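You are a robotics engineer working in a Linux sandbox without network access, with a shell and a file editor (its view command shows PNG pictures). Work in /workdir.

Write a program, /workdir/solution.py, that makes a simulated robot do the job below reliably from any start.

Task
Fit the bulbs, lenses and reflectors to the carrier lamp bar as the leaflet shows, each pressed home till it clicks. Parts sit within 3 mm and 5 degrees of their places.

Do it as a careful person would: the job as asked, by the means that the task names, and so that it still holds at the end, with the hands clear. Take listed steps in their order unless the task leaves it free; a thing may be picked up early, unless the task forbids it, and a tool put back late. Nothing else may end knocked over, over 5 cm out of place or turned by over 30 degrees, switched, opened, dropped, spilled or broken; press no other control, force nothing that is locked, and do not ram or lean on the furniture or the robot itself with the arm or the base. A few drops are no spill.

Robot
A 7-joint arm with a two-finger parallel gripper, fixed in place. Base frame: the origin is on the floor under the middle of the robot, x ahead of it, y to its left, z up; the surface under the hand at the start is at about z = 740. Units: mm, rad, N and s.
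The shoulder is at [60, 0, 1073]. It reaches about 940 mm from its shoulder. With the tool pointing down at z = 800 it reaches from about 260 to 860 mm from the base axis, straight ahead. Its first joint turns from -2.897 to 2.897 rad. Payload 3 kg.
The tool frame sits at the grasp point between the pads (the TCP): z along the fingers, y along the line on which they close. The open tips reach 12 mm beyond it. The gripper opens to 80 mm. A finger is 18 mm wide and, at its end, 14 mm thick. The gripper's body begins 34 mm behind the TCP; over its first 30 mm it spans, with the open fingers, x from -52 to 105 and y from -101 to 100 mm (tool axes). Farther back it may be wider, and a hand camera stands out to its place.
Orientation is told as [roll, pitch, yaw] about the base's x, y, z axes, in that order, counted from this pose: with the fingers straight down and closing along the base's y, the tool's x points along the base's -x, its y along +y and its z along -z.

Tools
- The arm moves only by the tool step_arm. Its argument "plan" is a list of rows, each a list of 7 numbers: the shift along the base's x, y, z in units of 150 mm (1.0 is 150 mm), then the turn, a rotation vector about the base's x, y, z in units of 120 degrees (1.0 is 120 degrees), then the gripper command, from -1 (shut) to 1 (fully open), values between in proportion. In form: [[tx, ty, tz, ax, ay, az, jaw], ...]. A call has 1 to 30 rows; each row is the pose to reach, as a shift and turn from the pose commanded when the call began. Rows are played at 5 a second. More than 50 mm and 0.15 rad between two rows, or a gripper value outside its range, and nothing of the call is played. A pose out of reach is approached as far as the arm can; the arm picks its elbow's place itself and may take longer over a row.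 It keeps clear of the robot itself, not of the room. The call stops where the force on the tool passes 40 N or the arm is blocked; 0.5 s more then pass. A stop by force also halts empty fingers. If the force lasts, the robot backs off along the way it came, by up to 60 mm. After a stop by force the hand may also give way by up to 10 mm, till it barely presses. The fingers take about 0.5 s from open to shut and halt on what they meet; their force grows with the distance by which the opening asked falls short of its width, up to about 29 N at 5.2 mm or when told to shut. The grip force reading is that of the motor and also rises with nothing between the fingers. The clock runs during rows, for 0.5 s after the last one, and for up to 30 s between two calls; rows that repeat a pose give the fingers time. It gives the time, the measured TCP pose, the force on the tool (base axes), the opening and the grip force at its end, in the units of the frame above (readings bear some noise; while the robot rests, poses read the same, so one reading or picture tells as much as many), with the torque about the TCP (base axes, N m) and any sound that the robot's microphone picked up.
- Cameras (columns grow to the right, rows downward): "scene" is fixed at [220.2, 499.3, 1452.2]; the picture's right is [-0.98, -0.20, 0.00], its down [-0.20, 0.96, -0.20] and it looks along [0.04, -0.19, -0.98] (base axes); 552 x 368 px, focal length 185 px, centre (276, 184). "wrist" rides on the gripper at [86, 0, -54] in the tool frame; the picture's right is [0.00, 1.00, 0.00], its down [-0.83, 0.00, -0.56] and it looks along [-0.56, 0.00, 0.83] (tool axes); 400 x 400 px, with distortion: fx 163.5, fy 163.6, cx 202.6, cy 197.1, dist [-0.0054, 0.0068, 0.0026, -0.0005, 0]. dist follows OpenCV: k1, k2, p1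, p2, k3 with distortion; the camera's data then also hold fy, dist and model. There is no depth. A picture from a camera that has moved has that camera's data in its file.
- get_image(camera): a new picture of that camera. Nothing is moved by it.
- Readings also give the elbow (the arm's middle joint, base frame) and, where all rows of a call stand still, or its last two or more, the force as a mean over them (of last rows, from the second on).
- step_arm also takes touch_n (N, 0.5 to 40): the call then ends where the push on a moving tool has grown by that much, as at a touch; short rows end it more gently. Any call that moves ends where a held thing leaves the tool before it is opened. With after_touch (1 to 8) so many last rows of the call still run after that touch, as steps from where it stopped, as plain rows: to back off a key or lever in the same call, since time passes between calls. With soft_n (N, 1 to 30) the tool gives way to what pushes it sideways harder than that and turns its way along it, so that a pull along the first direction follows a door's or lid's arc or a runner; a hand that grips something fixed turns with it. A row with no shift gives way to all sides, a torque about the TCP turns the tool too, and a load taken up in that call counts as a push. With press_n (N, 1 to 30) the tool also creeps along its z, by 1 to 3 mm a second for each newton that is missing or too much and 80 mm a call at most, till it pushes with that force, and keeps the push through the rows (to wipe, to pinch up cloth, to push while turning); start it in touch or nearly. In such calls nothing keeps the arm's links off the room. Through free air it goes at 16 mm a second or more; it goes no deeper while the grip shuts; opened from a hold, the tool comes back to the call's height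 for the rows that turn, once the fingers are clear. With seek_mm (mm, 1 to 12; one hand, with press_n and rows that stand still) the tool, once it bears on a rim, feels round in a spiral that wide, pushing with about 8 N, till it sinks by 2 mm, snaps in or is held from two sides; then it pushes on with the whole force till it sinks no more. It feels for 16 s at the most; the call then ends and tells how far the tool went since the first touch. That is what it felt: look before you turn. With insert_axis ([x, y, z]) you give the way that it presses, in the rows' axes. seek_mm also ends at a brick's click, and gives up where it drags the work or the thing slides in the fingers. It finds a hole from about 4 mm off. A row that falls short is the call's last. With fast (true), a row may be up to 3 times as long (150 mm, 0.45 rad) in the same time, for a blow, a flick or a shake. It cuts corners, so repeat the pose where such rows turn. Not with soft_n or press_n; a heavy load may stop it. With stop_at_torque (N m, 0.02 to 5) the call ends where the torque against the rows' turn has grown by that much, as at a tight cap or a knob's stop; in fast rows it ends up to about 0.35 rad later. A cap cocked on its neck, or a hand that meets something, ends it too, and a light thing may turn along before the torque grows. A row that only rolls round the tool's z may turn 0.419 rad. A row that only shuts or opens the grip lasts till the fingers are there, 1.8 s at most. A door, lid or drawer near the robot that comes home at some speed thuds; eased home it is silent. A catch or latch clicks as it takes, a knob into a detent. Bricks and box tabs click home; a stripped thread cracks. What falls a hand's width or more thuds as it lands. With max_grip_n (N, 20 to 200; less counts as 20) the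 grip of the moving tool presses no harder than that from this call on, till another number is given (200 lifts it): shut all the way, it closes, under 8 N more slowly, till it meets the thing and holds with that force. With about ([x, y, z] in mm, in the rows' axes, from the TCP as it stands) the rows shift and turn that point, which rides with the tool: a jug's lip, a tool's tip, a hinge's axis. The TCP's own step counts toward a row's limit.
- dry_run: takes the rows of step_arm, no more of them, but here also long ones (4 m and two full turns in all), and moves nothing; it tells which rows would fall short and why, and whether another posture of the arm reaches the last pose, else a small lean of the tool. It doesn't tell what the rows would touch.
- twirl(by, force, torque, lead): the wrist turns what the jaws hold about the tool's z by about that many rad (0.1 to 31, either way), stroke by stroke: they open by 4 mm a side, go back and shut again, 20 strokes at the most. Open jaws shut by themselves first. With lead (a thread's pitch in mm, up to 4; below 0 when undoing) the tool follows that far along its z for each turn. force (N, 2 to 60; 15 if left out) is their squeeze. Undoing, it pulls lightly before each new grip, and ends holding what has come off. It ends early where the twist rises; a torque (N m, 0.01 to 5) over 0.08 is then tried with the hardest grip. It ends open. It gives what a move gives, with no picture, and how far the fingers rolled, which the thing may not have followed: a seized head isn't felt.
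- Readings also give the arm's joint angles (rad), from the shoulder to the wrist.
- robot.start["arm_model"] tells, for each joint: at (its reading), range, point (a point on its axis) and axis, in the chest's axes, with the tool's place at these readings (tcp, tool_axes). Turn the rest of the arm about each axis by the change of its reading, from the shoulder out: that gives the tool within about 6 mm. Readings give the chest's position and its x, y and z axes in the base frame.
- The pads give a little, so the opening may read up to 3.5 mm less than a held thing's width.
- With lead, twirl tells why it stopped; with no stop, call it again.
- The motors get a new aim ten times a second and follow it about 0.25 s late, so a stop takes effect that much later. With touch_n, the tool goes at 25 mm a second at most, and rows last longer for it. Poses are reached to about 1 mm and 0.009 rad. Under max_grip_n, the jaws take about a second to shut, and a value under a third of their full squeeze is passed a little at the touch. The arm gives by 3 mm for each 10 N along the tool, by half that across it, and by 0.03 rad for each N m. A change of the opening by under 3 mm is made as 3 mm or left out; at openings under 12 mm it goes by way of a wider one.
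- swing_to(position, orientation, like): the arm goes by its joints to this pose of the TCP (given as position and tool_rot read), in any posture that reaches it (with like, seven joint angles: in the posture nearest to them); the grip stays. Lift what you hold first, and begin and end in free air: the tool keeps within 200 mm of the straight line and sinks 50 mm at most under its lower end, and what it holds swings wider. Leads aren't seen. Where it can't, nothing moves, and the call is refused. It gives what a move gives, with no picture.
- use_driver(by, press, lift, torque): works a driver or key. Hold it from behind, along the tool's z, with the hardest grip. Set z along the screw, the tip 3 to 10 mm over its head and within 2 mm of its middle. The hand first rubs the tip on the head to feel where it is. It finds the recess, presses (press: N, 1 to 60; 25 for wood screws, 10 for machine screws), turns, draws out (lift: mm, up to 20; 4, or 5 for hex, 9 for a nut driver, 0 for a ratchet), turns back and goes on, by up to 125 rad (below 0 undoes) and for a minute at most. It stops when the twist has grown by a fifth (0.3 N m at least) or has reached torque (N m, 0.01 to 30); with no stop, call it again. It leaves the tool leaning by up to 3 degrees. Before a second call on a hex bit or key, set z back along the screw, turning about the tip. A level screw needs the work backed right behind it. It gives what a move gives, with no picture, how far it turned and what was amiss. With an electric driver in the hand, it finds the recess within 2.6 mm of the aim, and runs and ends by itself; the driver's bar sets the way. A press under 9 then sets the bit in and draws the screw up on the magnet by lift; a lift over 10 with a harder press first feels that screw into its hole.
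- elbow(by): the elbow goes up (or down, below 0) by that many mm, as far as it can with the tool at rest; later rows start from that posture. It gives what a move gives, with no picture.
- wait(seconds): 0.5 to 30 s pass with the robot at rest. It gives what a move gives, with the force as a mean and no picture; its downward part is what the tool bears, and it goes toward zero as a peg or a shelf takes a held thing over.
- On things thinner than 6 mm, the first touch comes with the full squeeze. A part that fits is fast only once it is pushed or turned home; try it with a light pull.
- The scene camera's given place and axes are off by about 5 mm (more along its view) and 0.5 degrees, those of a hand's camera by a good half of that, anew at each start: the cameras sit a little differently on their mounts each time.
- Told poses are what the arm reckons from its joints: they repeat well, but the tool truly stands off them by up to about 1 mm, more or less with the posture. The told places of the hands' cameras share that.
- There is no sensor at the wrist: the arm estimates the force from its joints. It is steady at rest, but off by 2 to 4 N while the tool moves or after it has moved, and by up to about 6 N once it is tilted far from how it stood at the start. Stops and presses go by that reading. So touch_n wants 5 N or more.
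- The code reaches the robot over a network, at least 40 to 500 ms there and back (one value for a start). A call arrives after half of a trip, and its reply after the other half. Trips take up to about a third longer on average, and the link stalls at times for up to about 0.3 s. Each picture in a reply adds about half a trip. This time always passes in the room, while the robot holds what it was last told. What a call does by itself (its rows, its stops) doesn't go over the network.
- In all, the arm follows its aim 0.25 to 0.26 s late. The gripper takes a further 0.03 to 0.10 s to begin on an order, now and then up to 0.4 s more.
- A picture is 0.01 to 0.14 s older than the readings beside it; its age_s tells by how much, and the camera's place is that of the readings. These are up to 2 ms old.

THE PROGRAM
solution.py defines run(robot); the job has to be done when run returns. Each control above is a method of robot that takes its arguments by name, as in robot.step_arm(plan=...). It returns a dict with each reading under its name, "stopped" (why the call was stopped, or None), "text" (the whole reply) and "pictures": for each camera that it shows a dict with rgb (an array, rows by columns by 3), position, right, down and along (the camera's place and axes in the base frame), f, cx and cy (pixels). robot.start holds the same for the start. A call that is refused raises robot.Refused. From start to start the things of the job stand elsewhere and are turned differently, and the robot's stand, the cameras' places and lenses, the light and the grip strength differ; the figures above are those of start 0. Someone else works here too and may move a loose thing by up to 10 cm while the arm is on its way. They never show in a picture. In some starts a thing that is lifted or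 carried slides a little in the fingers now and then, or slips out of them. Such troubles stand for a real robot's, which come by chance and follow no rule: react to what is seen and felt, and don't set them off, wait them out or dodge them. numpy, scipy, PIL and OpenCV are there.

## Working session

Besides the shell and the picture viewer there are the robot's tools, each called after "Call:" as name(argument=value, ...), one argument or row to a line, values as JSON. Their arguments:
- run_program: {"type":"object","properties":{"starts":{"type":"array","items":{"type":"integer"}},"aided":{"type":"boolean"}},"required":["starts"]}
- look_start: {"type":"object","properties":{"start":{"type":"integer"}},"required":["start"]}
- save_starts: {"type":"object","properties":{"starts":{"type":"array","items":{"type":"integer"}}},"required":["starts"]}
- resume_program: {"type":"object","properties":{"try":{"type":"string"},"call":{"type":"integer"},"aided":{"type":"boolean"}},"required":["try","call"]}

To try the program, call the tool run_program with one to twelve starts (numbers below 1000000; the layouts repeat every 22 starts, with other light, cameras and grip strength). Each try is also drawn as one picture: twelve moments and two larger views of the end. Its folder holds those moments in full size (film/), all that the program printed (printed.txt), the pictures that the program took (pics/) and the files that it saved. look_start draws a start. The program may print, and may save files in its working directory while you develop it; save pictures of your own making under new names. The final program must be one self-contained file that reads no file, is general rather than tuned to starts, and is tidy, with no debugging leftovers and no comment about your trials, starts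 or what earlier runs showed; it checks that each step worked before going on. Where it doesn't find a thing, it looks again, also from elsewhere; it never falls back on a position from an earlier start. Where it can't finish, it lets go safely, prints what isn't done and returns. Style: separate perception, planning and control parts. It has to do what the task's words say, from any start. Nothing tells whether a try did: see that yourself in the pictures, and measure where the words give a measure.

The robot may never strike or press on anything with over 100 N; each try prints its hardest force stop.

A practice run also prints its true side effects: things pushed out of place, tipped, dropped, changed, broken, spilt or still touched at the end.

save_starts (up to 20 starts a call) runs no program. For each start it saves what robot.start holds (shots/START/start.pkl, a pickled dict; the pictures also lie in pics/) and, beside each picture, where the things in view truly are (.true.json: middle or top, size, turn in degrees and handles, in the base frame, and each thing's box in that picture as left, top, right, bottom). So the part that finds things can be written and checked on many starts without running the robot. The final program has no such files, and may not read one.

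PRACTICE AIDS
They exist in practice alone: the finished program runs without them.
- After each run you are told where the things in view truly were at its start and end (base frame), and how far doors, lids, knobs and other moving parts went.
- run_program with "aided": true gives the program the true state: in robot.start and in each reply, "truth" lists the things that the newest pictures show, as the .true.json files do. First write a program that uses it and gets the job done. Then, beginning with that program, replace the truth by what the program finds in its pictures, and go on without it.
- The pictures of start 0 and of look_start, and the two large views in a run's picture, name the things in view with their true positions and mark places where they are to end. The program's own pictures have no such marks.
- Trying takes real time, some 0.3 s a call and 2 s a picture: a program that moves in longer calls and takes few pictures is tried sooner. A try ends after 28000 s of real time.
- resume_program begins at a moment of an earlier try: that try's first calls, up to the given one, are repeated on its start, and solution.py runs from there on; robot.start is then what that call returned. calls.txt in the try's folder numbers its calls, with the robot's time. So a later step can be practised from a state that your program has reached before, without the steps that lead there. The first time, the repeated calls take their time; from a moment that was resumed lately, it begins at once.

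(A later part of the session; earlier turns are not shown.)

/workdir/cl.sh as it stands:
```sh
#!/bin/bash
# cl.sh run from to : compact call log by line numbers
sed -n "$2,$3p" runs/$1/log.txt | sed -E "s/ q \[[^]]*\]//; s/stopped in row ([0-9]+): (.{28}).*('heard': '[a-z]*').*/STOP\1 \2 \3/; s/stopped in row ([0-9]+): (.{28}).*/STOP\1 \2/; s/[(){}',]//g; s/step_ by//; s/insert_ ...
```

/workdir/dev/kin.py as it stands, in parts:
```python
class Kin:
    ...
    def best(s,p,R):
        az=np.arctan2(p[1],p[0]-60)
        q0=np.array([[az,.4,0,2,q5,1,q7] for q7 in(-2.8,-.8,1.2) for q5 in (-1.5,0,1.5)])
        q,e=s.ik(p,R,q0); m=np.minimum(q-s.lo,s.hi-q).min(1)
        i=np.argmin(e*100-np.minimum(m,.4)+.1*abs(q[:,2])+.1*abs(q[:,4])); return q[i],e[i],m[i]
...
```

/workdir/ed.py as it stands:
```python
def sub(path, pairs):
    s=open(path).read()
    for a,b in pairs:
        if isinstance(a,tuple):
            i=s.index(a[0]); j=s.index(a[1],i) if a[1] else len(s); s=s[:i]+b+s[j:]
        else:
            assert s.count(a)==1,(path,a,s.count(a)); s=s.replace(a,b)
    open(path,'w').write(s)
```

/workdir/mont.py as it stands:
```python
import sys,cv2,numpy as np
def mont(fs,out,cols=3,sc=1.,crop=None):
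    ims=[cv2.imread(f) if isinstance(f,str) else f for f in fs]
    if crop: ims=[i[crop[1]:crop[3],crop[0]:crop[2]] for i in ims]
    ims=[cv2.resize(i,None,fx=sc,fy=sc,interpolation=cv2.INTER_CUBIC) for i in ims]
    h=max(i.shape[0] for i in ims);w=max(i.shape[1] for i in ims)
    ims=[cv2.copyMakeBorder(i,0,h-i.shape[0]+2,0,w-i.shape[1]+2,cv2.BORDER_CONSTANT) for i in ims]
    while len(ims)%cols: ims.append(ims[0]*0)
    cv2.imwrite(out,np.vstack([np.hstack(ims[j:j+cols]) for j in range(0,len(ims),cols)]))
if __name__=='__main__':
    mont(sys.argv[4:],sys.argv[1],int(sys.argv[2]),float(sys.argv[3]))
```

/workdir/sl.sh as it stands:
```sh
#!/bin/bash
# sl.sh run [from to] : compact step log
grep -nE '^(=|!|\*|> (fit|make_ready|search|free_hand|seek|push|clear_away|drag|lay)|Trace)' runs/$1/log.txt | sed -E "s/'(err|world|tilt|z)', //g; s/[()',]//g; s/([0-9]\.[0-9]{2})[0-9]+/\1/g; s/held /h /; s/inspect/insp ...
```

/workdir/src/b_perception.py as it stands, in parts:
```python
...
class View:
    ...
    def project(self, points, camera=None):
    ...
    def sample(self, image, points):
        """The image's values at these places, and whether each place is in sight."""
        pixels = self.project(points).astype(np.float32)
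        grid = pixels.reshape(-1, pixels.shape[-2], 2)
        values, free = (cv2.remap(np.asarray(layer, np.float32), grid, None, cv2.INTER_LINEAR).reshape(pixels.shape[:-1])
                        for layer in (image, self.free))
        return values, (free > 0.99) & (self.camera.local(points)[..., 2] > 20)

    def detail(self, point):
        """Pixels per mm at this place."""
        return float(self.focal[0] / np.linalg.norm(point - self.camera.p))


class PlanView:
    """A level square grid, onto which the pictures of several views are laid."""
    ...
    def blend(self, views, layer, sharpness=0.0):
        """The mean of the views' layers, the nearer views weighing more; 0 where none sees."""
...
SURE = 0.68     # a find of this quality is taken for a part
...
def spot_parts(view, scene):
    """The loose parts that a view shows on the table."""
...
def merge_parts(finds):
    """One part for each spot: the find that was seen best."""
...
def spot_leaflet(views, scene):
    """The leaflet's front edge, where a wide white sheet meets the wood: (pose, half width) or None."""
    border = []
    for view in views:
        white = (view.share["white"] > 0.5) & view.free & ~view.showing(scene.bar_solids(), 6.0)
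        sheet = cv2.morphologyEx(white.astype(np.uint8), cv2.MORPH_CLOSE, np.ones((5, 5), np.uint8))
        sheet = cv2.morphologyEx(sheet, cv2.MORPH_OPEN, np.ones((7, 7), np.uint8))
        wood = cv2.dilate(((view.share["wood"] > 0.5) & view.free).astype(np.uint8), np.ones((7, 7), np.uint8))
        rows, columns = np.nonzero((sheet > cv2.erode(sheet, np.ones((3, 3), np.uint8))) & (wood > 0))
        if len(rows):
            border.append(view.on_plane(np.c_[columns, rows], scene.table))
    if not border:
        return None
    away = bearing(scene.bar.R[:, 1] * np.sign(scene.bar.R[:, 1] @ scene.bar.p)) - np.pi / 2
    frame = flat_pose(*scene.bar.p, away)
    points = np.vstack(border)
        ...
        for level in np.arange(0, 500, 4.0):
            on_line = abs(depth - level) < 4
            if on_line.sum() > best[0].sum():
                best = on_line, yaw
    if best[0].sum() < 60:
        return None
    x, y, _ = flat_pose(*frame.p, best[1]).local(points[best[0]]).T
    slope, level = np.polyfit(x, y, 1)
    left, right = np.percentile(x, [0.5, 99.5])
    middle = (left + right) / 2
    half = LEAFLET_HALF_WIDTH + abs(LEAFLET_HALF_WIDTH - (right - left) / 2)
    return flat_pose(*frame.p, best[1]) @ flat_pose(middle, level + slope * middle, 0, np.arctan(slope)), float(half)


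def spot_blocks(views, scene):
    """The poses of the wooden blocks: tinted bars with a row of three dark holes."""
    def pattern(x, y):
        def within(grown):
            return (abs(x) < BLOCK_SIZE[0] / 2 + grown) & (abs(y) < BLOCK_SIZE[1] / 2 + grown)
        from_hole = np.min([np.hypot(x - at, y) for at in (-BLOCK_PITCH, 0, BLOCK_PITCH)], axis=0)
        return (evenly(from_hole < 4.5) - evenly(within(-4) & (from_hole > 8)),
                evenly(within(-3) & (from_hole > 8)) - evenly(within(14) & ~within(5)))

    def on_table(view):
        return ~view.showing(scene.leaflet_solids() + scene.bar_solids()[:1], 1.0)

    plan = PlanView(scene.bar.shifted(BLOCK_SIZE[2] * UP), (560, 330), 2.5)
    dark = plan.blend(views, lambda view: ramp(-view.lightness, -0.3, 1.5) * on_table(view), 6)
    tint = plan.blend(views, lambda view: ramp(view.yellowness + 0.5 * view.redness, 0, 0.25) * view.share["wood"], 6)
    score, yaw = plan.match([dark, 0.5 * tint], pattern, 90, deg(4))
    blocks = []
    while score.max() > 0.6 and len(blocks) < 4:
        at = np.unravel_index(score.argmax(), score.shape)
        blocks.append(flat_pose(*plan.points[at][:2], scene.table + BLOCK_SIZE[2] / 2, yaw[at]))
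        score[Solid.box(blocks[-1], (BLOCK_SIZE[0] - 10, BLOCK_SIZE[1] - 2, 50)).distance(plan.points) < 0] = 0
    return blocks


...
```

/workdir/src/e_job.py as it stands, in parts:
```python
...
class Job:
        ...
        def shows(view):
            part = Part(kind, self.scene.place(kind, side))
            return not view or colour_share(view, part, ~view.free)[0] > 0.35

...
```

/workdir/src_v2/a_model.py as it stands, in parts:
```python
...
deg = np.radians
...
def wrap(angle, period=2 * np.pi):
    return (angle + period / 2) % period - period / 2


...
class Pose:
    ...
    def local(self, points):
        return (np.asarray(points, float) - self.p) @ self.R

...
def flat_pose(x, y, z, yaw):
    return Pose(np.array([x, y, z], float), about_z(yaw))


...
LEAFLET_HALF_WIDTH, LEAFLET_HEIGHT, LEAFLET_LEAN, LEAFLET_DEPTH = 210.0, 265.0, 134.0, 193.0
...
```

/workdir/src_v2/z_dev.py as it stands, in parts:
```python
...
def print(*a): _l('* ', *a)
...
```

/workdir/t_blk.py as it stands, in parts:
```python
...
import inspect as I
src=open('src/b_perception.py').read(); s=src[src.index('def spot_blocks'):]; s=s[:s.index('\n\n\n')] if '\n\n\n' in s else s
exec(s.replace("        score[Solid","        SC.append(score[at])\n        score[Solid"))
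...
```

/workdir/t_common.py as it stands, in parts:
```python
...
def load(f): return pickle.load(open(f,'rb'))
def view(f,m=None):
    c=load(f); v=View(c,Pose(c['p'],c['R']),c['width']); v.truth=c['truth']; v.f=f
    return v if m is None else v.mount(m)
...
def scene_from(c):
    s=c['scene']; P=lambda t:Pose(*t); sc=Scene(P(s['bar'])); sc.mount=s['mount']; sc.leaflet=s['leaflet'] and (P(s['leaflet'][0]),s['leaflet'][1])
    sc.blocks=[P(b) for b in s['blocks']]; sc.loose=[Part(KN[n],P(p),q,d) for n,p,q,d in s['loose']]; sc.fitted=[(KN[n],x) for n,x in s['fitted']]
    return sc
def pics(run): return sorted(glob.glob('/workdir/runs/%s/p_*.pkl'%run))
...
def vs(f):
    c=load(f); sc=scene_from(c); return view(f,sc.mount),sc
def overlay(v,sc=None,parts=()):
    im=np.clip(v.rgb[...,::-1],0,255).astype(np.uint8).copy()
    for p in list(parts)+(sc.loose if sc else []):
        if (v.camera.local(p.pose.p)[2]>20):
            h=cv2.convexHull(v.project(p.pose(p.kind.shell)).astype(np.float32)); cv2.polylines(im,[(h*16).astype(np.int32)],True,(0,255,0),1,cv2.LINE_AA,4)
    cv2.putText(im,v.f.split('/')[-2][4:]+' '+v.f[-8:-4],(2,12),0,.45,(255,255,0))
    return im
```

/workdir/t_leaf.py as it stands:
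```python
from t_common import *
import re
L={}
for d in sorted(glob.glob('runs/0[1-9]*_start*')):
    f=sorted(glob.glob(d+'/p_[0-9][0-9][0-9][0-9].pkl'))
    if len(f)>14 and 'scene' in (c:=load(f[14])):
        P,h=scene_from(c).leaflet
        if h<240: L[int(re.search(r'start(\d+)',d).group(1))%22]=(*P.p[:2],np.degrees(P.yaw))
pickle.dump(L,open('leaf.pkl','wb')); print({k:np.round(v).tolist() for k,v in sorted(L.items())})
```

Call:
run_program(
  starts=[55,56,58,59,60,61,62,63,64,65],
  aided=true,
)

```text
start 55: the program ran to its end; ended at 942 s after 529 calls; force stops 1, the hardest at 40 N; side effects: none; picture: runs/017_start55/film.png
truly, at the start (base frame, mm): carrier lamp bar middle [595.0, 274.0, 759.0], turned -48.0 degrees; small bulb middle [247.0, 573.0, 747.0], turned -77.0 degrees; amber bulb middle [688.0, 335.0, 749.0], turned 31.0 degrees; large bulb middle [410.0, 193.0, 749.0], turned -41.0 degrees; amber bulb middle [473.0, 135.0, 749.0], turned 115.0 degrees; round reflector middle [397.0, 647.0, 746.0], turned 154.0 degrees; red lens middle [272.0, 402.0, 765.0], turned -142.0 degrees; amber lens middle [371.0, 530.0, 765.0], turned 130.0 degrees; round reflector middle [929.0, 71.0, 746.0], turned 105.0 degrees; red lens middle [812.0, -69.0, 765.0], turned -4.0 degrees; amber lens middle [809.0, 224.0, 765.0], turned 143.0 degrees; bulb block middle [426.0, 285.0, 747.0], turned -45.0 degrees
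truly, at the end (base frame, mm): carrier lamp bar middle [595.0, 275.0, 759.0], turned -48.0 degrees; round reflector middle [531.0, 346.0, 770.0], turned 150.0 degrees; red lens middle [478.0, 404.0, 789.0], turned 132.0 degrees; amber lens middle [424.0, 464.0, 789.0], turned 132.0 degrees; round reflector middle [659.0, 203.0, 770.0], turned 13.0 degrees; red lens middle [711.0, 145.0, 789.0], turned -48.0 degrees; amber lens middle [766.0, 85.0, 789.0], turned 132.0 degrees; bulb block middle [568.0, 144.0, 747.0], turned -45.0 degrees; leaflet middle [815.0, 472.0, 873.0], turned -53.0 degrees; bulb block middle [426.0, 285.0, 747.0], turned -45.0 degrees
12 fitted; calls 529 sim 941 cpu 41

start 56: the program ran to its end; ended at 940 s after 647 calls; force stops 0; side effects: none; picture: runs/017_start56/film.png
truly, at the start (base frame, mm): carrier lamp bar middle [554.0, 412.0, 759.0], turned -45.0 degrees; large bulb middle [616.0, 69.0, 749.0], turned -57.0 degrees; amber bulb middle [534.0, 588.0, 749.0], turned -165.0 degrees; small bulb middle [463.0, 209.0, 747.0], turned -27.0 degrees; large bulb middle [790.0, 451.0, 749.0], turned 75.0 degrees; amber bulb middle [407.0, 279.0, 749.0], turned 23.0 degrees; round reflector middle [200.0, 455.0, 746.0], turned 63.0 degrees; red lens middle [258.0, 550.0, 765.0], turned 30.0 degrees; amber lens middle [247.0, 715.0, 765.0], turned -113.0 degrees; round reflector middle [718.0, 65.0, 746.0], turned -36.0 degrees; red lens middle [902.0, 176.0, 765.0], turned 29.0 degrees; amber lens middle [663.0, 157.0, 765.0], turned -37.0 degrees; bulb block middle [532.0, 250.0, 747.0], turned -45.0 degrees; bulb block middle [391.0, 391.0, 747.0], turned -45.0 degrees
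truly, at the end (base frame, mm): carrier lamp bar middle [553.0, 412.0, 759.0], turned -45.0 degrees; round reflector middle [485.0, 480.0, 770.0], turned 123.0 degrees; red lens middle [430.0, 535.0, 789.0], turned -45.0 degrees; amber lens middle [373.0, 592.0, 789.0], turned -45.0 degrees; round reflector middle [621.0, 344.0, 770.0], turned -81.0 degrees; red lens middle [677.0, 289.0, 789.0], turned 135.0 degrees; amber lens middle [734.0, 232.0, 789.0], turned -45.0 degrees; leaflet middle [652.0, 668.0, 873.0], turned -44.0 degrees; bulb block middle [532.0, 250.0, 747.0], turned -45.0 degrees; bulb block middle [391.0, 391.0, 747.0], turned -45.0 degrees
12 fitted; calls 647 sim 940 cpu 55

start 58: the program ran to its end; ended at 986 s after 643 calls; force stops 0; side effects: none; picture: runs/017_start58/film.png
truly, at the start (base frame, mm): carrier lamp bar middle [518.0, 448.0, 759.0], turned -45.0 degrees; small bulb middle [246.0, 552.0, 747.0], turned 23.0 degrees; large bulb middle [417.0, 444.0, 749.0], turned -105.0 degrees; amber bulb middle [557.0, 292.0, 749.0], turned -68.0 degrees; small bulb middle [521.0, 170.0, 747.0], turned 24.0 degrees; large bulb middle [557.0, 562.0, 749.0], turned 136.0 degrees; amber bulb middle [612.0, 112.0, 749.0], turned -169.0 degrees; round reflector middle [388.0, 743.0, 746.0], turned -43.0 degrees; red lens middle [249.0, 426.0, 765.0], turned -35.0 degrees; amber lens middle [242.0, 670.0, 765.0], turned 17.0 degrees; round reflector middle [652.0, 181.0, 746.0], turned 57.0 degrees; red lens middle [832.0, 142.0, 765.0], turned -55.0 degrees; amber lens middle [839.0, 386.0, 765.0], turned -167.0 degrees; bulb block middle [497.0, 285.0, 747.0], turned -45.0 degrees
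truly, at the end (base frame, mm): carrier lamp bar middle [519.0, 446.0, 759.0], turned -45.0 degrees; round reflector middle [451.0, 514.0, 770.0], turned -3.0 degrees; red lens middle [396.0, 569.0, 789.0], turned -45.0 degrees; amber lens middle [698.0, 265.0, 789.0], turned -45.0 degrees; round reflector middle [586.0, 378.0, 770.0], turned 147.0 degrees; red lens middle [641.0, 322.0, 789.0], turned -45.0 degrees; amber lens middle [339.0, 627.0, 789.0], turned 135.0 degrees; leaflet middle [694.0, 658.0, 873.0], turned -49.0 degrees; bulb block middle [356.0, 426.0, 747.0], turned -45.0 degrees; bulb block middle [497.0, 285.0, 747.0], turned -45.0 degrees
12 fitted; calls 643 sim 986 cpu 57

start 59: the program ran to its end; ended at 924 s after 552 calls; force stops 0; side effects: none; picture: runs/017_start59/film.png
truly, at the start (base frame, mm): carrier lamp bar middle [448.0, 448.0, 759.0], turned -45.0 degrees; small bulb middle [361.0, 353.0, 747.0], turned 23.0 degrees; large bulb middle [242.0, 381.0, 749.0], turned -118.0 degrees; amber bulb middle [169.0, 488.0, 749.0], turned -170.0 degrees; large bulb middle [514.0, 87.0, 749.0], turned -88.0 degrees; amber bulb middle [516.0, 258.0, 749.0], turned 12.0 degrees; round reflector middle [31.0, 682.0, 746.0], turned 61.0 degrees; red lens middle [120.0, 564.0, 765.0], turned -9.0 degrees; amber lens middle [235.0, 760.0, 765.0], turned -161.0 degrees; round reflector middle [561.0, 151.0, 746.0], turned 120.0 degrees; red lens middle [362.0, 229.0, 765.0], turned -42.0 degrees; amber lens middle [807.0, 154.0, 765.0], turned 121.0 degrees; bulb block middle [285.0, 426.0, 747.0], turned -45.0 degrees
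truly, at the end (base frame, mm): carrier lamp bar middle [448.0, 448.0, 759.0], turned -45.0 degrees; round reflector middle [380.0, 516.0, 770.0], turned 136.0 degrees; red lens middle [325.0, 571.0, 789.0], turned -45.0 degrees; amber lens middle [268.0, 628.0, 789.0], turned -45.0 degrees; round reflector middle [516.0, 380.0, 770.0], turned -135.0 degrees; red lens middle [571.0, 325.0, 789.0], turned -45.0 degrees; amber lens middle [628.0, 268.0, 789.0], turned 135.0 degrees; leaflet middle [622.0, 609.0, 873.0], turned -34.0 degrees; bulb block middle [285.0, 426.0, 747.0], turned -45.0 degrees; bulb block middle [426.0, 285.0, 747.0], turned -45.0 degrees
12 fitted; calls 552 sim 923 cpu 48

start 60: the program ran to its end; ended at 1106 s after 579 calls; force stops 0; side effects: none; picture: runs/017_start60/film.png
truly, at the start (base frame, mm): carrier lamp bar middle [524.0, 396.0, 759.0], turned -45.0 degrees; small bulb middle [538.0, 92.0, 747.0], turned 79.0 degrees; large bulb middle [364.0, 427.0, 749.0], turned -33.0 degrees; amber bulb middle [278.0, 694.0, 749.0], turned 141.0 degrees; small bulb middle [545.0, 483.0, 747.0], turned 144.0 degrees; large bulb middle [328.0, 305.0, 749.0], turned -131.0 degrees; amber bulb middle [478.0, 326.0, 749.0], turned 106.0 degrees; round reflector middle [334.0, 788.0, 746.0], turned 151.0 degrees; red lens middle [266.0, 487.0, 765.0], turned 14.0 degrees; amber lens middle [217.0, 590.0, 765.0], turned -123.0 degrees; round reflector middle [645.0, -19.0, 746.0], turned -97.0 degrees; red lens middle [764.0, 51.0, 765.0], turned -58.0 degrees; amber lens middle [856.0, 147.0, 765.0], turned -174.0 degrees; bulb block middle [356.0, 356.0, 747.0], turned -45.0 degrees; bulb block middle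 [497.0, 214.0, 747.0], turned -45.0 degrees
truly, at the end (base frame, mm): carrier lamp bar middle [524.0, 396.0, 759.0], turned -45.0 degrees; round reflector middle [456.0, 464.0, 770.0], turned -141.0 degrees; red lens middle [401.0, 519.0, 789.0], turned -45.0 degrees; amber lens middle [344.0, 577.0, 789.0], turned -45.0 degrees; round reflector middle [592.0, 328.0, 770.0], turned -142.0 degrees; red lens middle [647.0, 272.0, 789.0], turned -45.0 degrees; amber lens middle [704.0, 215.0, 789.0], turned 135.0 degrees; leaflet middle [763.0, 504.0, 873.0], turned -57.0 degrees; bulb block middle [356.0, 356.0, 747.0], turned -45.0 degrees; bulb block middle [497.0, 214.0, 747.0], turned -45.0 degrees
12 fitted; calls 579 sim 1105 cpu 51

start 61: the program ran to its end; ended at 1638 s after 1003 calls; force stops 0; side effects: none; picture: runs/017_start61/film.png
truly, at the start (base frame, mm): carrier lamp bar middle [500.0, 391.0, 759.0], turned 136.0 degrees; small bulb middle [530.0, 689.0, 747.0], turned 91.0 degrees; large bulb middle [447.0, 308.0, 749.0], turned -137.0 degrees; small bulb middle [432.0, 183.0, 747.0], turned 68.0 degrees; large bulb middle [284.0, 309.0, 749.0], turned -90.0 degrees; amber bulb middle [371.0, 241.0, 749.0], turned 37.0 degrees; round reflector middle [447.0, 769.0, 746.0], turned -85.0 degrees; red lens middle [178.0, 605.0, 765.0], turned 131.0 degrees; amber lens middle [246.0, 365.0, 765.0], turned 45.0 degrees; round reflector middle [605.0, 93.0, 746.0], turned 56.0 degrees; red lens middle [656.0, 5.0, 765.0], turned -97.0 degrees; amber lens middle [784.0, 127.0, 765.0], turned -12.0 degrees; bulb block middle [356.0, 356.0, 747.0], turned -45.0 degrees; bulb block middle [497.0, 214.0, 747.0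], turned -45.0 degrees
truly, at the end (base frame, mm): carrier lamp bar middle [500.0, 390.0, 759.0], turned 136.0 degrees; large bulb middle [642.0, 255.0, 789.0], turned -107.0 degrees; amber bulb middle [316.0, 567.0, 789.0], turned 26.0 degrees; amber bulb middle [685.0, 214.0, 789.0], turned -97.0 degrees; round reflector middle [447.0, 769.0, 746.0], turned -85.0 degrees; red lens middle [178.0, 605.0, 765.0], turned 131.0 degrees; amber lens middle [246.0, 365.0, 765.0], turned 45.0 degrees; round reflector middle [605.0, 93.0, 746.0], turned 56.0 degrees; red lens middle [656.0, 5.0, 765.0], turned -97.0 degrees; amber lens middle [784.0, 127.0, 765.0], turned -12.0 degrees; bulb block middle [356.0, 356.0, 747.0], turned -45.0 degrees
5 fitted; calls 1003 sim 1638 cpu 141

start 62: the program ran to its end; ended at 1003 s after 581 calls; force stops 0; side effects: none; picture: runs/017_start62/film.png
truly, at the start (base frame, mm): carrier lamp bar middle [543.0, 376.0, 759.0], turned 132.0 degrees; small bulb middle [359.0, 236.0, 747.0], turned 52.0 degrees; large bulb middle [588.0, 174.0, 749.0], turned 168.0 degrees; amber bulb middle [440.0, 183.0, 749.0], turned -97.0 degrees; small bulb middle [623.0, 133.0, 747.0], turned -112.0 degrees; large bulb middle [590.0, 91.0, 749.0], turned -75.0 degrees; amber bulb middle [499.0, 100.0, 749.0], turned 38.0 degrees; round reflector middle [278.0, 597.0, 746.0], turned 44.0 degrees; red lens middle [194.0, 485.0, 765.0], turned -144.0 degrees; amber lens middle [214.0, 670.0, 765.0], turned 132.0 degrees; round reflector middle [826.0, 12.0, 746.0], turned 48.0 degrees; red lens middle [900.0, 117.0, 765.0], turned 53.0 degrees; amber lens middle [664.0, 51.0, 765.0], turned -60.0 degrees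; bulb block middle [497.0, 214.0, 747.0], turned -45.0 degrees; bulb block middle [356.0, 356.0, 747.0], turned -45.0 degrees
truly, at the end (base frame, mm): carrier lamp bar middle [543.0, 375.0, 759.0], turned 132.0 degrees; round reflector middle [478.0, 446.0, 770.0], turned 56.0 degrees; red lens middle [426.0, 504.0, 789.0], turned 132.0 degrees; amber lens middle [371.0, 564.0, 789.0], turned 132.0 degrees; round reflector middle [608.0, 305.0, 770.0], turned 105.0 degrees; red lens middle [661.0, 247.0, 789.0], turned 132.0 degrees; amber lens middle [715.0, 187.0, 789.0], turned -47.0 degrees; leaflet middle [600.0, 625.0, 873.0], turned -42.0 degrees; bulb block middle [497.0, 214.0, 747.0], turned -45.0 degrees; bulb block middle [356.0, 356.0, 747.0], turned -45.0 degrees
12 fitted; calls 581 sim 1002 cpu 52

start 63: the program ran to its end; ended at 947 s after 675 calls; force stops 0; side effects: none; picture: runs/017_start63/film.png
truly, at the start (base frame, mm): carrier lamp bar middle [518.0, 432.0, 759.0], turned -46.0 degrees; small bulb middle [277.0, 689.0, 747.0], turned -56.0 degrees; large bulb middle [196.0, 487.0, 750.0], turned 10.0 degrees; amber bulb middle [214.0, 673.0, 749.0], turned 105.0 degrees; small bulb middle [443.0, 256.0, 747.0], turned -169.0 degrees; large bulb middle [426.0, 349.0, 749.0], turned 119.0 degrees; amber bulb middle [265.0, 417.0, 749.0], turned 45.0 degrees; round reflector middle [273.0, 835.0, 746.0], turned -156.0 degrees; red lens middle [124.0, 584.0, 765.0], turned -97.0 degrees; amber lens middle [133.0, 716.0, 765.0], turned -140.0 degrees; round reflector middle [826.0, 257.0, 746.0], turned -20.0 degrees; red lens middle [734.0, 119.0, 765.0], turned 108.0 degrees; amber lens middle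 [620.0, 178.0, 765.0], turned 73.0 degrees; bulb block middle [497.0, 285.0, 747.0], turned -45.0 degrees; bulb block middle [356.0, 426.0, 747.0], turned -45.0 degrees
truly, at the end (base frame, mm): carrier lamp bar middle [519.0, 432.0, 759.0], turned -46.0 degrees; round reflector middle [452.0, 501.0, 770.0], turned 38.0 degrees; red lens middle [398.0, 557.0, 789.0], turned -46.0 degrees; amber lens middle [341.0, 615.0, 789.0], turned -46.0 degrees; round reflector middle [585.0, 363.0, 770.0], turned 44.0 degrees; red lens middle [640.0, 307.0, 789.0], turned 134.0 degrees; amber lens middle [696.0, 248.0, 789.0], turned 134.0 degrees; leaflet middle [706.0, 623.0, 873.0], turned -53.0 degrees; bulb block middle [497.0, 285.0, 747.0], turned -45.0 degrees; bulb block middle [356.0, 426.0, 747.0], turned -45.0 degrees
12 fitted; calls 675 sim 946 cpu 54

start 64: the program ran to its end; ended at 1079 s after 626 calls; force stops 0; side effects: none; picture: runs/017_start64/film.png
truly, at the start (base frame, mm): carrier lamp bar middle [375.0, 474.0, 759.0], turned -45.0 degrees; small bulb middle [435.0, 542.0, 747.0], turned 34.0 degrees; large bulb middle [378.0, 351.0, 749.0], turned -110.0 degrees; amber bulb middle [311.0, 227.0, 750.0], turned 16.0 degrees; small bulb middle [97.0, 435.0, 747.0], turned 12.0 degrees; large bulb middle [420.0, 126.0, 749.0], turned -86.0 degrees; amber bulb middle [725.0, 322.0, 749.0], turned 95.0 degrees; round reflector middle [29.0, 776.0, 746.0], turned -94.0 degrees; red lens middle [80.0, 555.0, 765.0], turned -109.0 degrees; amber lens middle [-13.0, 633.0, 765.0], turned -90.0 degrees; round reflector middle [512.0, 164.0, 746.0], turned -34.0 degrees; red lens middle [497.0, 69.0, 765.0], turned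 -42.0 degrees; amber lens middle [643.0, 89.0, 765.0], turned -124.0 degrees; bulb block middle [214.0, 426.0, 747.0], turned -45.0 degrees; bulb block middle [356.0, 285.0, 747.0], turned -45.0 degrees
truly, at the end (base frame, mm): carrier lamp bar middle [375.0, 474.0, 759.0], turned -45.0 degrees; round reflector middle [308.0, 542.0, 770.0], turned -170.0 degrees; red lens middle [253.0, 598.0, 789.0], turned -45.0 degrees; amber lens middle [196.0, 655.0, 789.0], turned -45.0 degrees; round reflector middle [443.0, 405.0, 770.0], turned 86.0 degrees; red lens middle [497.0, 350.0, 789.0], turned -45.0 degrees; amber lens middle [554.0, 292.0, 789.0], turned -45.0 degrees; leaflet middle [535.0, 667.0, 873.0], turned -50.0 degrees; bulb block middle [214.0, 426.0, 747.0], turned -45.0 degrees; bulb block middle [356.0, 285.0, 747.0], turned -45.0 degrees
12 fitted; calls 626 sim 1079 cpu 66

start 65: the program ran to its end; ended at 1020 s after 607 calls; force stops 0; side effects: none; picture: runs/017_start65/film.png
truly, at the start (base frame, mm): carrier lamp bar middle [416.0, 483.0, 759.0], turned -44.0 degrees; small bulb middle [529.0, 258.0, 747.0], turned 50.0 degrees; large bulb middle [667.0, 370.0, 749.0], turned -52.0 degrees; amber bulb middle [480.0, 204.0, 750.0], turned 129.0 degrees; small bulb middle [423.0, 587.0, 747.0], turned -33.0 degrees; large bulb middle [460.0, 330.0, 749.0], turned 46.0 degrees; amber bulb middle [268.0, 507.0, 749.0], turned 107.0 degrees; round reflector middle [138.0, 778.0, 746.0], turned 169.0 degrees; red lens middle [163.0, 582.0, 765.0], turned -69.0 degrees; amber lens middle [140.0, 462.0, 765.0], turned 48.0 degrees; round reflector middle [577.0, 56.0, 746.0], turned 139.0 degrees; red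 lens middle [607.0, 163.0, 765.0], turned -82.0 degrees; amber lens middle [732.0, 227.0, 765.0], turned 142.0 degrees; bulb block middle [285.0, 426.0, 747.0], turned -45.0 degrees
truly, at the end (base frame, mm): carrier lamp bar middle [417.0, 483.0, 759.0], turned -44.0 degrees; round reflector middle [348.0, 550.0, 770.0], turned 110.0 degrees; red lens middle [292.0, 604.0, 789.0], turned -44.0 degrees; amber lens middle [234.0, 661.0, 789.0], turned 136.0 degrees; round reflector middle [485.0, 416.0, 770.0], turned -85.0 degrees; red lens middle [541.0, 362.0, 789.0], turned -44.0 degrees; amber lens middle [599.0, 305.0, 789.0], turned 136.0 degrees; leaflet middle [633.0, 607.0, 873.0], turned -45.0 degrees; bulb block middle [285.0, 426.0, 747.0], turned -45.0 degrees; bulb block middle [426.0, 285.0, 747.0], turned -45.0 degrees
12 fitted; calls 607 sim 1020 cpu 58
```

```bash
cd /workdir; export OMP_NUM_THREADS=1 OPENBLAS_NUM_THREADS=1; cp -r src/* src_v2/; python t_leaf.py >/dev/null; python summ.py runs/017* | cut -c1-200 | grep -v '^ *$' | uniq -f1 -c | sed 's/^ *1 //'
```

```text
017_start55 (x38)mp|p|p|p|p|mp|p|p|p|p|p|mp| bar [0.9  0.6  0.09] insp 1.7
017_start56 (x41)mp|mmsp|mp|mp|mp|p|p|p|p|p|mp|p| bar [0.6 0.2 0.1] insp 1.3
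017_start58 mp|msp|ms|p|mp|
    469: right small bulb: the small bulb is not where it was
   ssp|mp|p|mp|p|p|p| bar [1.3  0.6  0.35] insp 2.1
017_start59 mp|p|mp|mp|p|mp|p|p|p|p|p|p| bar [0.8  0.5  0.05] insp 2.2
017_start60 mp|mp|mp|mp|p|R456p|p|p|mp|p|p|p| bar [0.3  0.6  0.25] insp 1.6
017_start61 mp|mp|
    234: left small bulb: the small bulb is not where it was
   p|p|mp|
     16     476: right small bulb: no loose small bulb is in sight
    1212: Stopped: the right small bulb could not be fitted.
    1214: Not done: right small bulb, left amber lens, left red lens, left reflector, right amber lens, right red len
    bar [0.6  0.6  0.41] insp 0.9
017_start62 mp|p|mR246p|sp|mp|mp|p|mp|p|p|p|p| bar [0.9  0.5  0.48] insp 2.1
017_start63 mp|mp|(x221)mp|mp|mR462p|mp|p|p|mp|p|p|mp| bar [0.6  0.8  0.07] insp 1.6
017_start64 (x41)(x43)(x45)(x50)(x58)(x60)mp|mp|
    261: left small bulb: the small bulb is not between the fingers
   ms|mp|mp|mp|p|p|p|p|p|p| bar [0.9  0.5  0.46] insp 2.2
017_start65 (x41)mp|mp|mp|mp|mR458p|mp|p|p|p|p|p|p| bar [0.8  0.9  0.27] insp 1.8
```

```bash
cd /workdir; export OMP_NUM_THREADS=1 OPENBLAS_NUM_THREADS=1; grep "= survey" runs/017_start61/log.txt | cut -c1-400; ./sl.sh 017_start61 | awk -F: '$1>215 && $1<260'; cat show.py; python - <<'E'
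from t_common import *
ims=[]; tgt=np.array([530,689,747.])
for f in pics('017_start61')[:200]:
    c=load(f)
    if 'scene' not in c or c['scene']['load']: continue
    v,sc=vs(f)
    if v.detail(tgt)>.45 and v.sample(v.grey,tgt[None])[1][0] and len(ims)<4:
        im=overlay(v,sc); L,h=sc.leaflet; cv2.polylines(im,[v.project(L(np.c_[np.linspace(-h,h,20),np.zeros((20,2))])).astype(np.int32)],False,(255,0,0)); cv2.circle(im,tuple(int(x) for x in v.project(tgt)),20,(255,0,255)); ims.append(im)
print(sc.leaflet[0].local(tgt),h)
mont(ims,'v/a.png',4)
E
```

```text
= survey bar [499.9, 390.3, 739.4] 136.4 mount [-1.8, -0.5, -5.3] leaflet [677.0, 462.0, 739.0] 270 blocks 2 [('reflector', 0.95), ('large bulb', 0.9), ('red lens', 0.97), ('amber bulb', 0.85), ('red lens', 0.95), ('amber lens', 0.95), ('amber lens', 0.95), ('large bulb', 0.94), ('amber bulb', 0.9), ('small bulb', 0.89), ('reflector', 0.83)]
219:= bar [499.5 390.2] 136.4 [0.5 0.2] 0.4 9
220:> fit smallB -1
221:> search smallB
226:= insp True smallB [432.4 183.6 746.4] q0.95 [0.4 0.6 -0.6] -2 89
233:!  take the smallB is not where it was call 167
234:*  left smallB: the small bulb is not where it was
235:> free_hand
242:= bar [499.4 390.1] 136.41 [0.5 0.4] 0.41 9
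243:> search smallB
248:= insp True smallB [432.5 183.4 746.4] q0.95 [0.5 0.4 -0.6] -2 89
259:= felt 1.3
# show.py run:line ... -> v/a.png
from t_common import *
ims=[]
for a in sys.argv[1:]:
    r,l=a.split(':'); f=pic_before(r,int(l)) if l[0]!='#' else '/workdir/runs/%s/p_%04d.pkl'%(r,int(l[1:]))
    v,sc=vs(f); ims.append(overlay(v,sc)); print(a,[(p.kind.name,np.round(p.pose.p).tolist(),round(p.quality,2)) for p in spot_parts(v,sc)])
mont(ims,'v/a.png',min(3,len(ims)))
[-270.49575797    3.26452136    7.59584461] 270.054964875207
```

View /workdir/v/a.png

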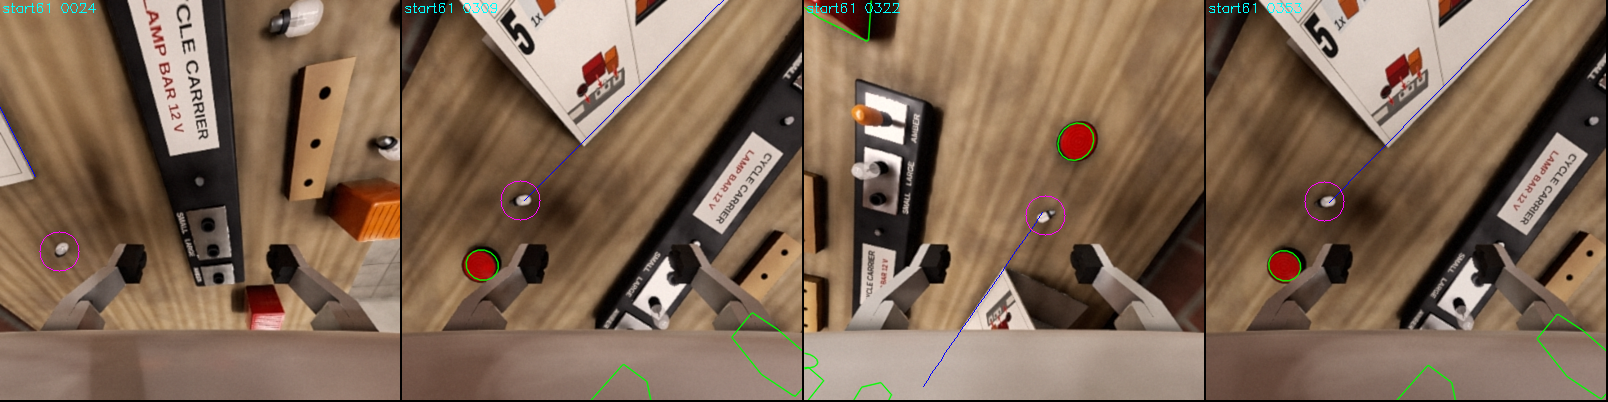

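```bash
cd /workdir; export OMP_NUM_THREADS=1 OPENBLAS_NUM_THREADS=1; python - <<'E'
from ed import sub
sub('src/b_perception.py',[
('''        wood = cv2.dilate(((view.share["wood"]''','''        _, labels, stats, _ = cv2.connectedComponentsWithStats(sheet)
        sheet *= stats[labels, cv2.CC_STAT_AREA] > 1200     # a bulb is smaller
        wood = cv2.dilate(((view.share["wood"]'''),
])
E
cat > t_surv.py <<'E'
from t_common import *
from multiprocessing import Pool
def one(d):
    run=d.split('/')[-1]; F=pics(run); sc=scene_from(load(F[10])); V=[view(f,sc.mount) for f in F[:9]]
    old=sc.leaflet; a=spot_leaflet(V[:4],sc); b=spot_leaflet(V,sc); T=[t for f in F[:12] for t in (load(f)['truth'] or []) if 'leaflet' in t['name']]
    s=run+' old %.0f first %s new %s'%(old[1],a and round(a[1]),b and round(b[1]))
    if T and b: s+=' err %s %.1f'%((b[0].local(T[0]['centre'])[:2]-[0,92]).round(),np.degrees(wrap(b[0].yaw-deg(T[0]['yaw']),np.pi)))
    sc.leaflet=b; B=spot_blocks(V,sc); sc.blocks=B; P=merge_parts([p for v in V for p in spot_parts(v,sc)])
    return s+' blocks %d parts %d sure %d'%(len(B),len(P),sum(p.quality>SURE for p in P))
if __name__=='__main__':
    for s in Pool(2).imap(one,sys.argv[1:]): print(s)
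E
python t_surv.py runs/01[3467]_start*
```

```text
013_start13 old 212 first 215 new 212 err [-1. -0.] -0.0 blocks 2 parts 12 sure 12
013_start2 old 211 first 213 new 212 err [-2. -0.] 0.3 blocks 3 parts 12 sure 12
014_start0 old 211 first 214 new 212 err [-0.  0.] -0.2 blocks 2 parts 13 sure 12
014_start1 old 210 first 213 new 213 err [-0. -1.] -0.4 blocks 2 parts 12 sure 12
014_start10 old 213 first 212 new 215 err [2. 0.] -0.2 blocks 2 parts 13 sure 12
014_start3 old 211 first 235 new 213 err [-0. -2.] 0.6 blocks 2 parts 13 sure 12
014_start4 old 214 first 211 new 212 err [-12.  -1.] 0.6 blocks 2 parts 13 sure 12
014_start5 old 212 first 215 new 212 err [ 2. -1.] -0.6 blocks 2 parts 12 sure 12
014_start6 old 211 first 214 new 210 err [ 0. -1.] -0.0 blocks 2 parts 13 sure 12
014_start7 old 210 first 213 new 210 err [-3.  0.] 0.0 blocks 2 parts 13 sure 12
014_start8 old 235 first 212 new 212 err [ 5. -0.] -0.3 blocks 2 parts 12 sure 12
014_start9 old 219 first 214 new 218 err [ 6. -1.] -0.6 blocks 2 parts 13 sure 12
016_start51 old 210 first 218 new 213 err [ 1. -1.] -0.0 blocks 2 parts 12 sure 12
016_start54 old 211 first 214 new 211 err [6. 0.] -0.2 blocks 2 parts 12 sure 11
017_start55 old 237 first 245 new 238 err [21. -2.] 0.1 blocks 2 parts 13 sure 12
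017_start56 old 213 first 211 new 215 err [ 1. -1.] 0.2 blocks 2 parts 13 sure 12
017_start58 old 210 first 212 new 211 err [ 2. -1.] 0.1 blocks 2 parts 12 sure 12
017_start59 old 213 first 218 new 215 err [-0. -1.] -0.2 blocks 2 parts 12 sure 12
017_start60 old 211 first 214 new 213 err [ 1. -0.] -0.1 blocks 2 parts 12 sure 12
017_start61 old 270 first 210 new 211 err [ 3. -1.] -0.4 blocks 2 parts 12 sure 12
017_start62 old 211 first 213 new 211 err [-3. -0.] -0.3 blocks 2 parts 12 sure 12
017_start63 old 213 first 217 new 215 err [ 2. -0.] -0.0 blocks 2 parts 12 sure 12
017_start64 old 211 first 211 new 210 err [4. 0.] 0.7 blocks 2 parts 18 sure 12
017_start65 old 212 first 214 new 213 err [-4.  0.] 0.5 blocks 2 parts 13 sure 12
```

```bash
cd /workdir; export OMP_NUM_THREADS=1 OPENBLAS_NUM_THREADS=1; python - <<'E'
from ed import sub
sub('src/b_perception.py',[
(('''    left, right = np.percentile(x''','''\n\ndef spot_blocks'''),'''    edge = flat_pose(*frame.p, best[1]) @ flat_pose(0, level, 0, np.arctan(slope))
    # Along that line, the sheet is where its lower margin shows.
    margin = PlanView(edge @ flat_pose(0, 3, 6, 0), (700, 0), 2.0)
    paper = margin.blend(views, lambda view: view.share["white"] - view.share["wood"], 2)[0]
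    middle = margin.x[np.convolve(paper, np.ones(int(LEAFLET_HALF_WIDTH) + 1), "same").argmax()]
    return edge @ flat_pose(middle, 0, 0, 0), LEAFLET_HALF_WIDTH + 3
'''),
])
E
python t_surv.py runs/01[3467]_start* | cut -d' ' -f1,8-  | paste - - 
```

```text
013_start13 err [ 1. -0.] -0.0 blocks 2 parts 12 sure 12	013_start2 err [-0. -0.] 0.3 blocks 3 parts 12 sure 12
014_start0 err [-0.  0.] -0.2 blocks 2 parts 13 sure 12	014_start1 err [ 3. -1.] -0.4 blocks 2 parts 12 sure 12
014_start10 err [1. 0.] -0.2 blocks 2 parts 13 sure 12	014_start3 err [-0. -2.] 0.6 blocks 2 parts 13 sure 12
014_start4 err [-3. -1.] 0.6 blocks 2 parts 13 sure 12	014_start5 err [ 1. -1.] -0.6 blocks 2 parts 12 sure 12
014_start6 err [ 0. -1.] -0.0 blocks 2 parts 13 sure 12	014_start7 err [-1.  0.] 0.0 blocks 2 parts 13 sure 12
014_start8 err [ 0. -0.] -0.3 blocks 2 parts 12 sure 12	014_start9 err [-1. -1.] -0.6 blocks 2 parts 13 sure 12
016_start51 err [-1. -1.] -0.0 blocks 2 parts 12 sure 12	016_start54 err [2. 0.] -0.2 blocks 2 parts 12 sure 11
017_start55 err [ 2. -2.] 0.1 blocks 2 parts 13 sure 12	017_start56 err [ 1. -1.] 0.2 blocks 2 parts 13 sure 12
017_start58 err [-0. -1.] 0.1 blocks 2 parts 12 sure 12	017_start59 err [-1. -1.] -0.2 blocks 2 parts 12 sure 12
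017_start60 err [ 1. -0.] -0.1 blocks 2 parts 12 sure 12	017_start61 err [-0. -1.] -0.4 blocks 2 parts 12 sure 12
017_start62 err [ 1. -0.] -0.3 blocks 2 parts 12 sure 12	017_start63 err [ 0. -0.] -0.0 blocks 2 parts 12 sure 12
017_start64 err [2. 0.] 0.7 blocks 2 parts 18 sure 12	017_start65 err [0. 0.] 0.5 blocks 2 parts 13 sure 12
```

```bash
cd /workdir; export OMP_NUM_THREADS=1 OPENBLAS_NUM_THREADS=1; ./sl.sh 017_start64 | awk -F: '$1>235 && $1<280'; ./cl.sh 017_start64 250 260; ./sl.sh 017_start63 | awk -F: '$1>205 && $1<240';  ./sl.sh 017_start58 | awk -F: '$1>455 && $1<600' | grep -v "bar\|search"; python show.py 017_start64:250 017_start63:221 017_start61:233 >/dev/null
```

```text
236:> search smallB
241:= insp True smallB [95.5 435.9 746.6] q0.91 [-1.5 0.9 -0.4] 0 89
242:> make_ready smallB [95.5 435.9 746.6] -168 q0.91 -1
254:= felt 1.6
258:!  take the smallB is not between the fingers call 178
259:!  move_part the smallB is not between the fingers call 178
260:!  make_ready the smallB is not between the fingers call 178
261:*  left smallB: the small bulb is not between the fingers
262:> free_hand
270:= bar [374.3 474.3] -45.36 [-0.7 -0.3] -0.36 10
271:> search smallB
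276:= insp True smallB [91.3 443.3 746.6] q0.91 [-1.7 0.3 -0.4] -87 89
277:> make_ready smallB [91.3 443.3 746.6] -162 q0.91 -1
  #173 312s  [0.3 -0.6 0.4]  p [89.6 434.4 756.5] F [1.4 0.1 0.4] w 41.8  
> feel_down [89.7 434.7 751.1] 4.0
  #174 313s  [0.1 0.3 -9.4] touch_n: 5.0 p [89.4 434.7 752.7] F [0.8 0.3 0.6] w 41.8 STOP5 the force on the tool change
  #175 315s  [0.3 -0.0 -5.6] touch_n: 5.0 p [89.3 434.8 752.7] F [0.5 -0.2 2.4] w 41.8 STOP3 the force on the tool change
= felt 1.6
  #176 316s  [0.4 -0.1 1.5]  p [90.0 434.4 753.3] F [0.5 0.6 0.0] w 41.8  
  #177 317s  [-0.3 0.3 0.9]  p [89.6 434.8 754.4] F [0.3 0.2 0.3] w 41.8  
  #178 319s  [0.0 0.0 0.0]  p [89.6 434.8 754.3] F [0.3 0.2 0.3] w 19.6  
! TROUBLE in take the small bulb is not between the fingers call 178
! TROUBLE in move_part the small bulb is not between the fingers call 178
! TROUBLE in make_ready the small bulb is not between the fingers call 178
211:= bar [518.4 431.9] -45.94 [-0.3 -0.5] 0.06 11
212:> fit smallB -1
213:> search smallB
221:= insp False smallB [116.1 550.0 747.1] q0.00 [-160.9 -139.0 0.1] -12 89
222:> search smallB
227:= insp True smallB [276.8 689.1 747.1] q0.93 [-0.2 0.1 0.1] 2 89
228:> make_ready smallB [276.8 689.1 747.1] 126 q0.93 -1
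461:= insp True smallB [521.7 169.4 747.0] q0.94 [0.7 -0.6 0.0] -1 89
468:!  take the smallB is not where it was call 329
469:*  right smallB: the small bulb is not where it was
470:> free_hand
484:= insp True smallB [521.6 169.5 747.0] q0.94 [0.6 -0.5 0.0] -1 89
496:= felt 0.5
502:= h lifted smallB [0.1 1.0 -0.6] [0.1 -1.0 0.5] 89
508:= h moved smallB [-0.6 -0.6 -0.4] [0.1 -0.6 0.7] 2
514:= felt 6.9
515:> seek 4.0
517:> seek 7.0
519:> push
525:= insert smallB off [-1.5 -0.7 -0.2]
536:> fit amber lens -1
542:= insp True amber lens [841.0 386.7 765.0] q0.94 [2.0 0.7 0.0] 1 0
543:> make_ready amber lens [841.0 386.7 765.0] 14 q0.94 -1
557:= h lifted amber lens [-8.0 -1.6 -5.7] [-9.0 -4.2 0.9] 1
558:> lay cost 0.0 [562.4 168.7 784.0] [-0.49 0.1 -0.87] 66
563:= h moved amber lens [-6.6 -1.2 -5.3] [8.0 -2.8 1.3] 1
568:= felt -0.9
577:= insp True amber lens [572.6 166.0 765.0] q0.95 [0.6 -0.0 0.0] 0 0
588:= h lifted amber lens [0.7 -0.5 -0.4] [-0.8 -0.2 0.4] 0
592:= h moved amber lens [0.5 0.7 -0.4] [-0.2 -0.8 0.4] 1
598:= felt 1.2
599:> push
```

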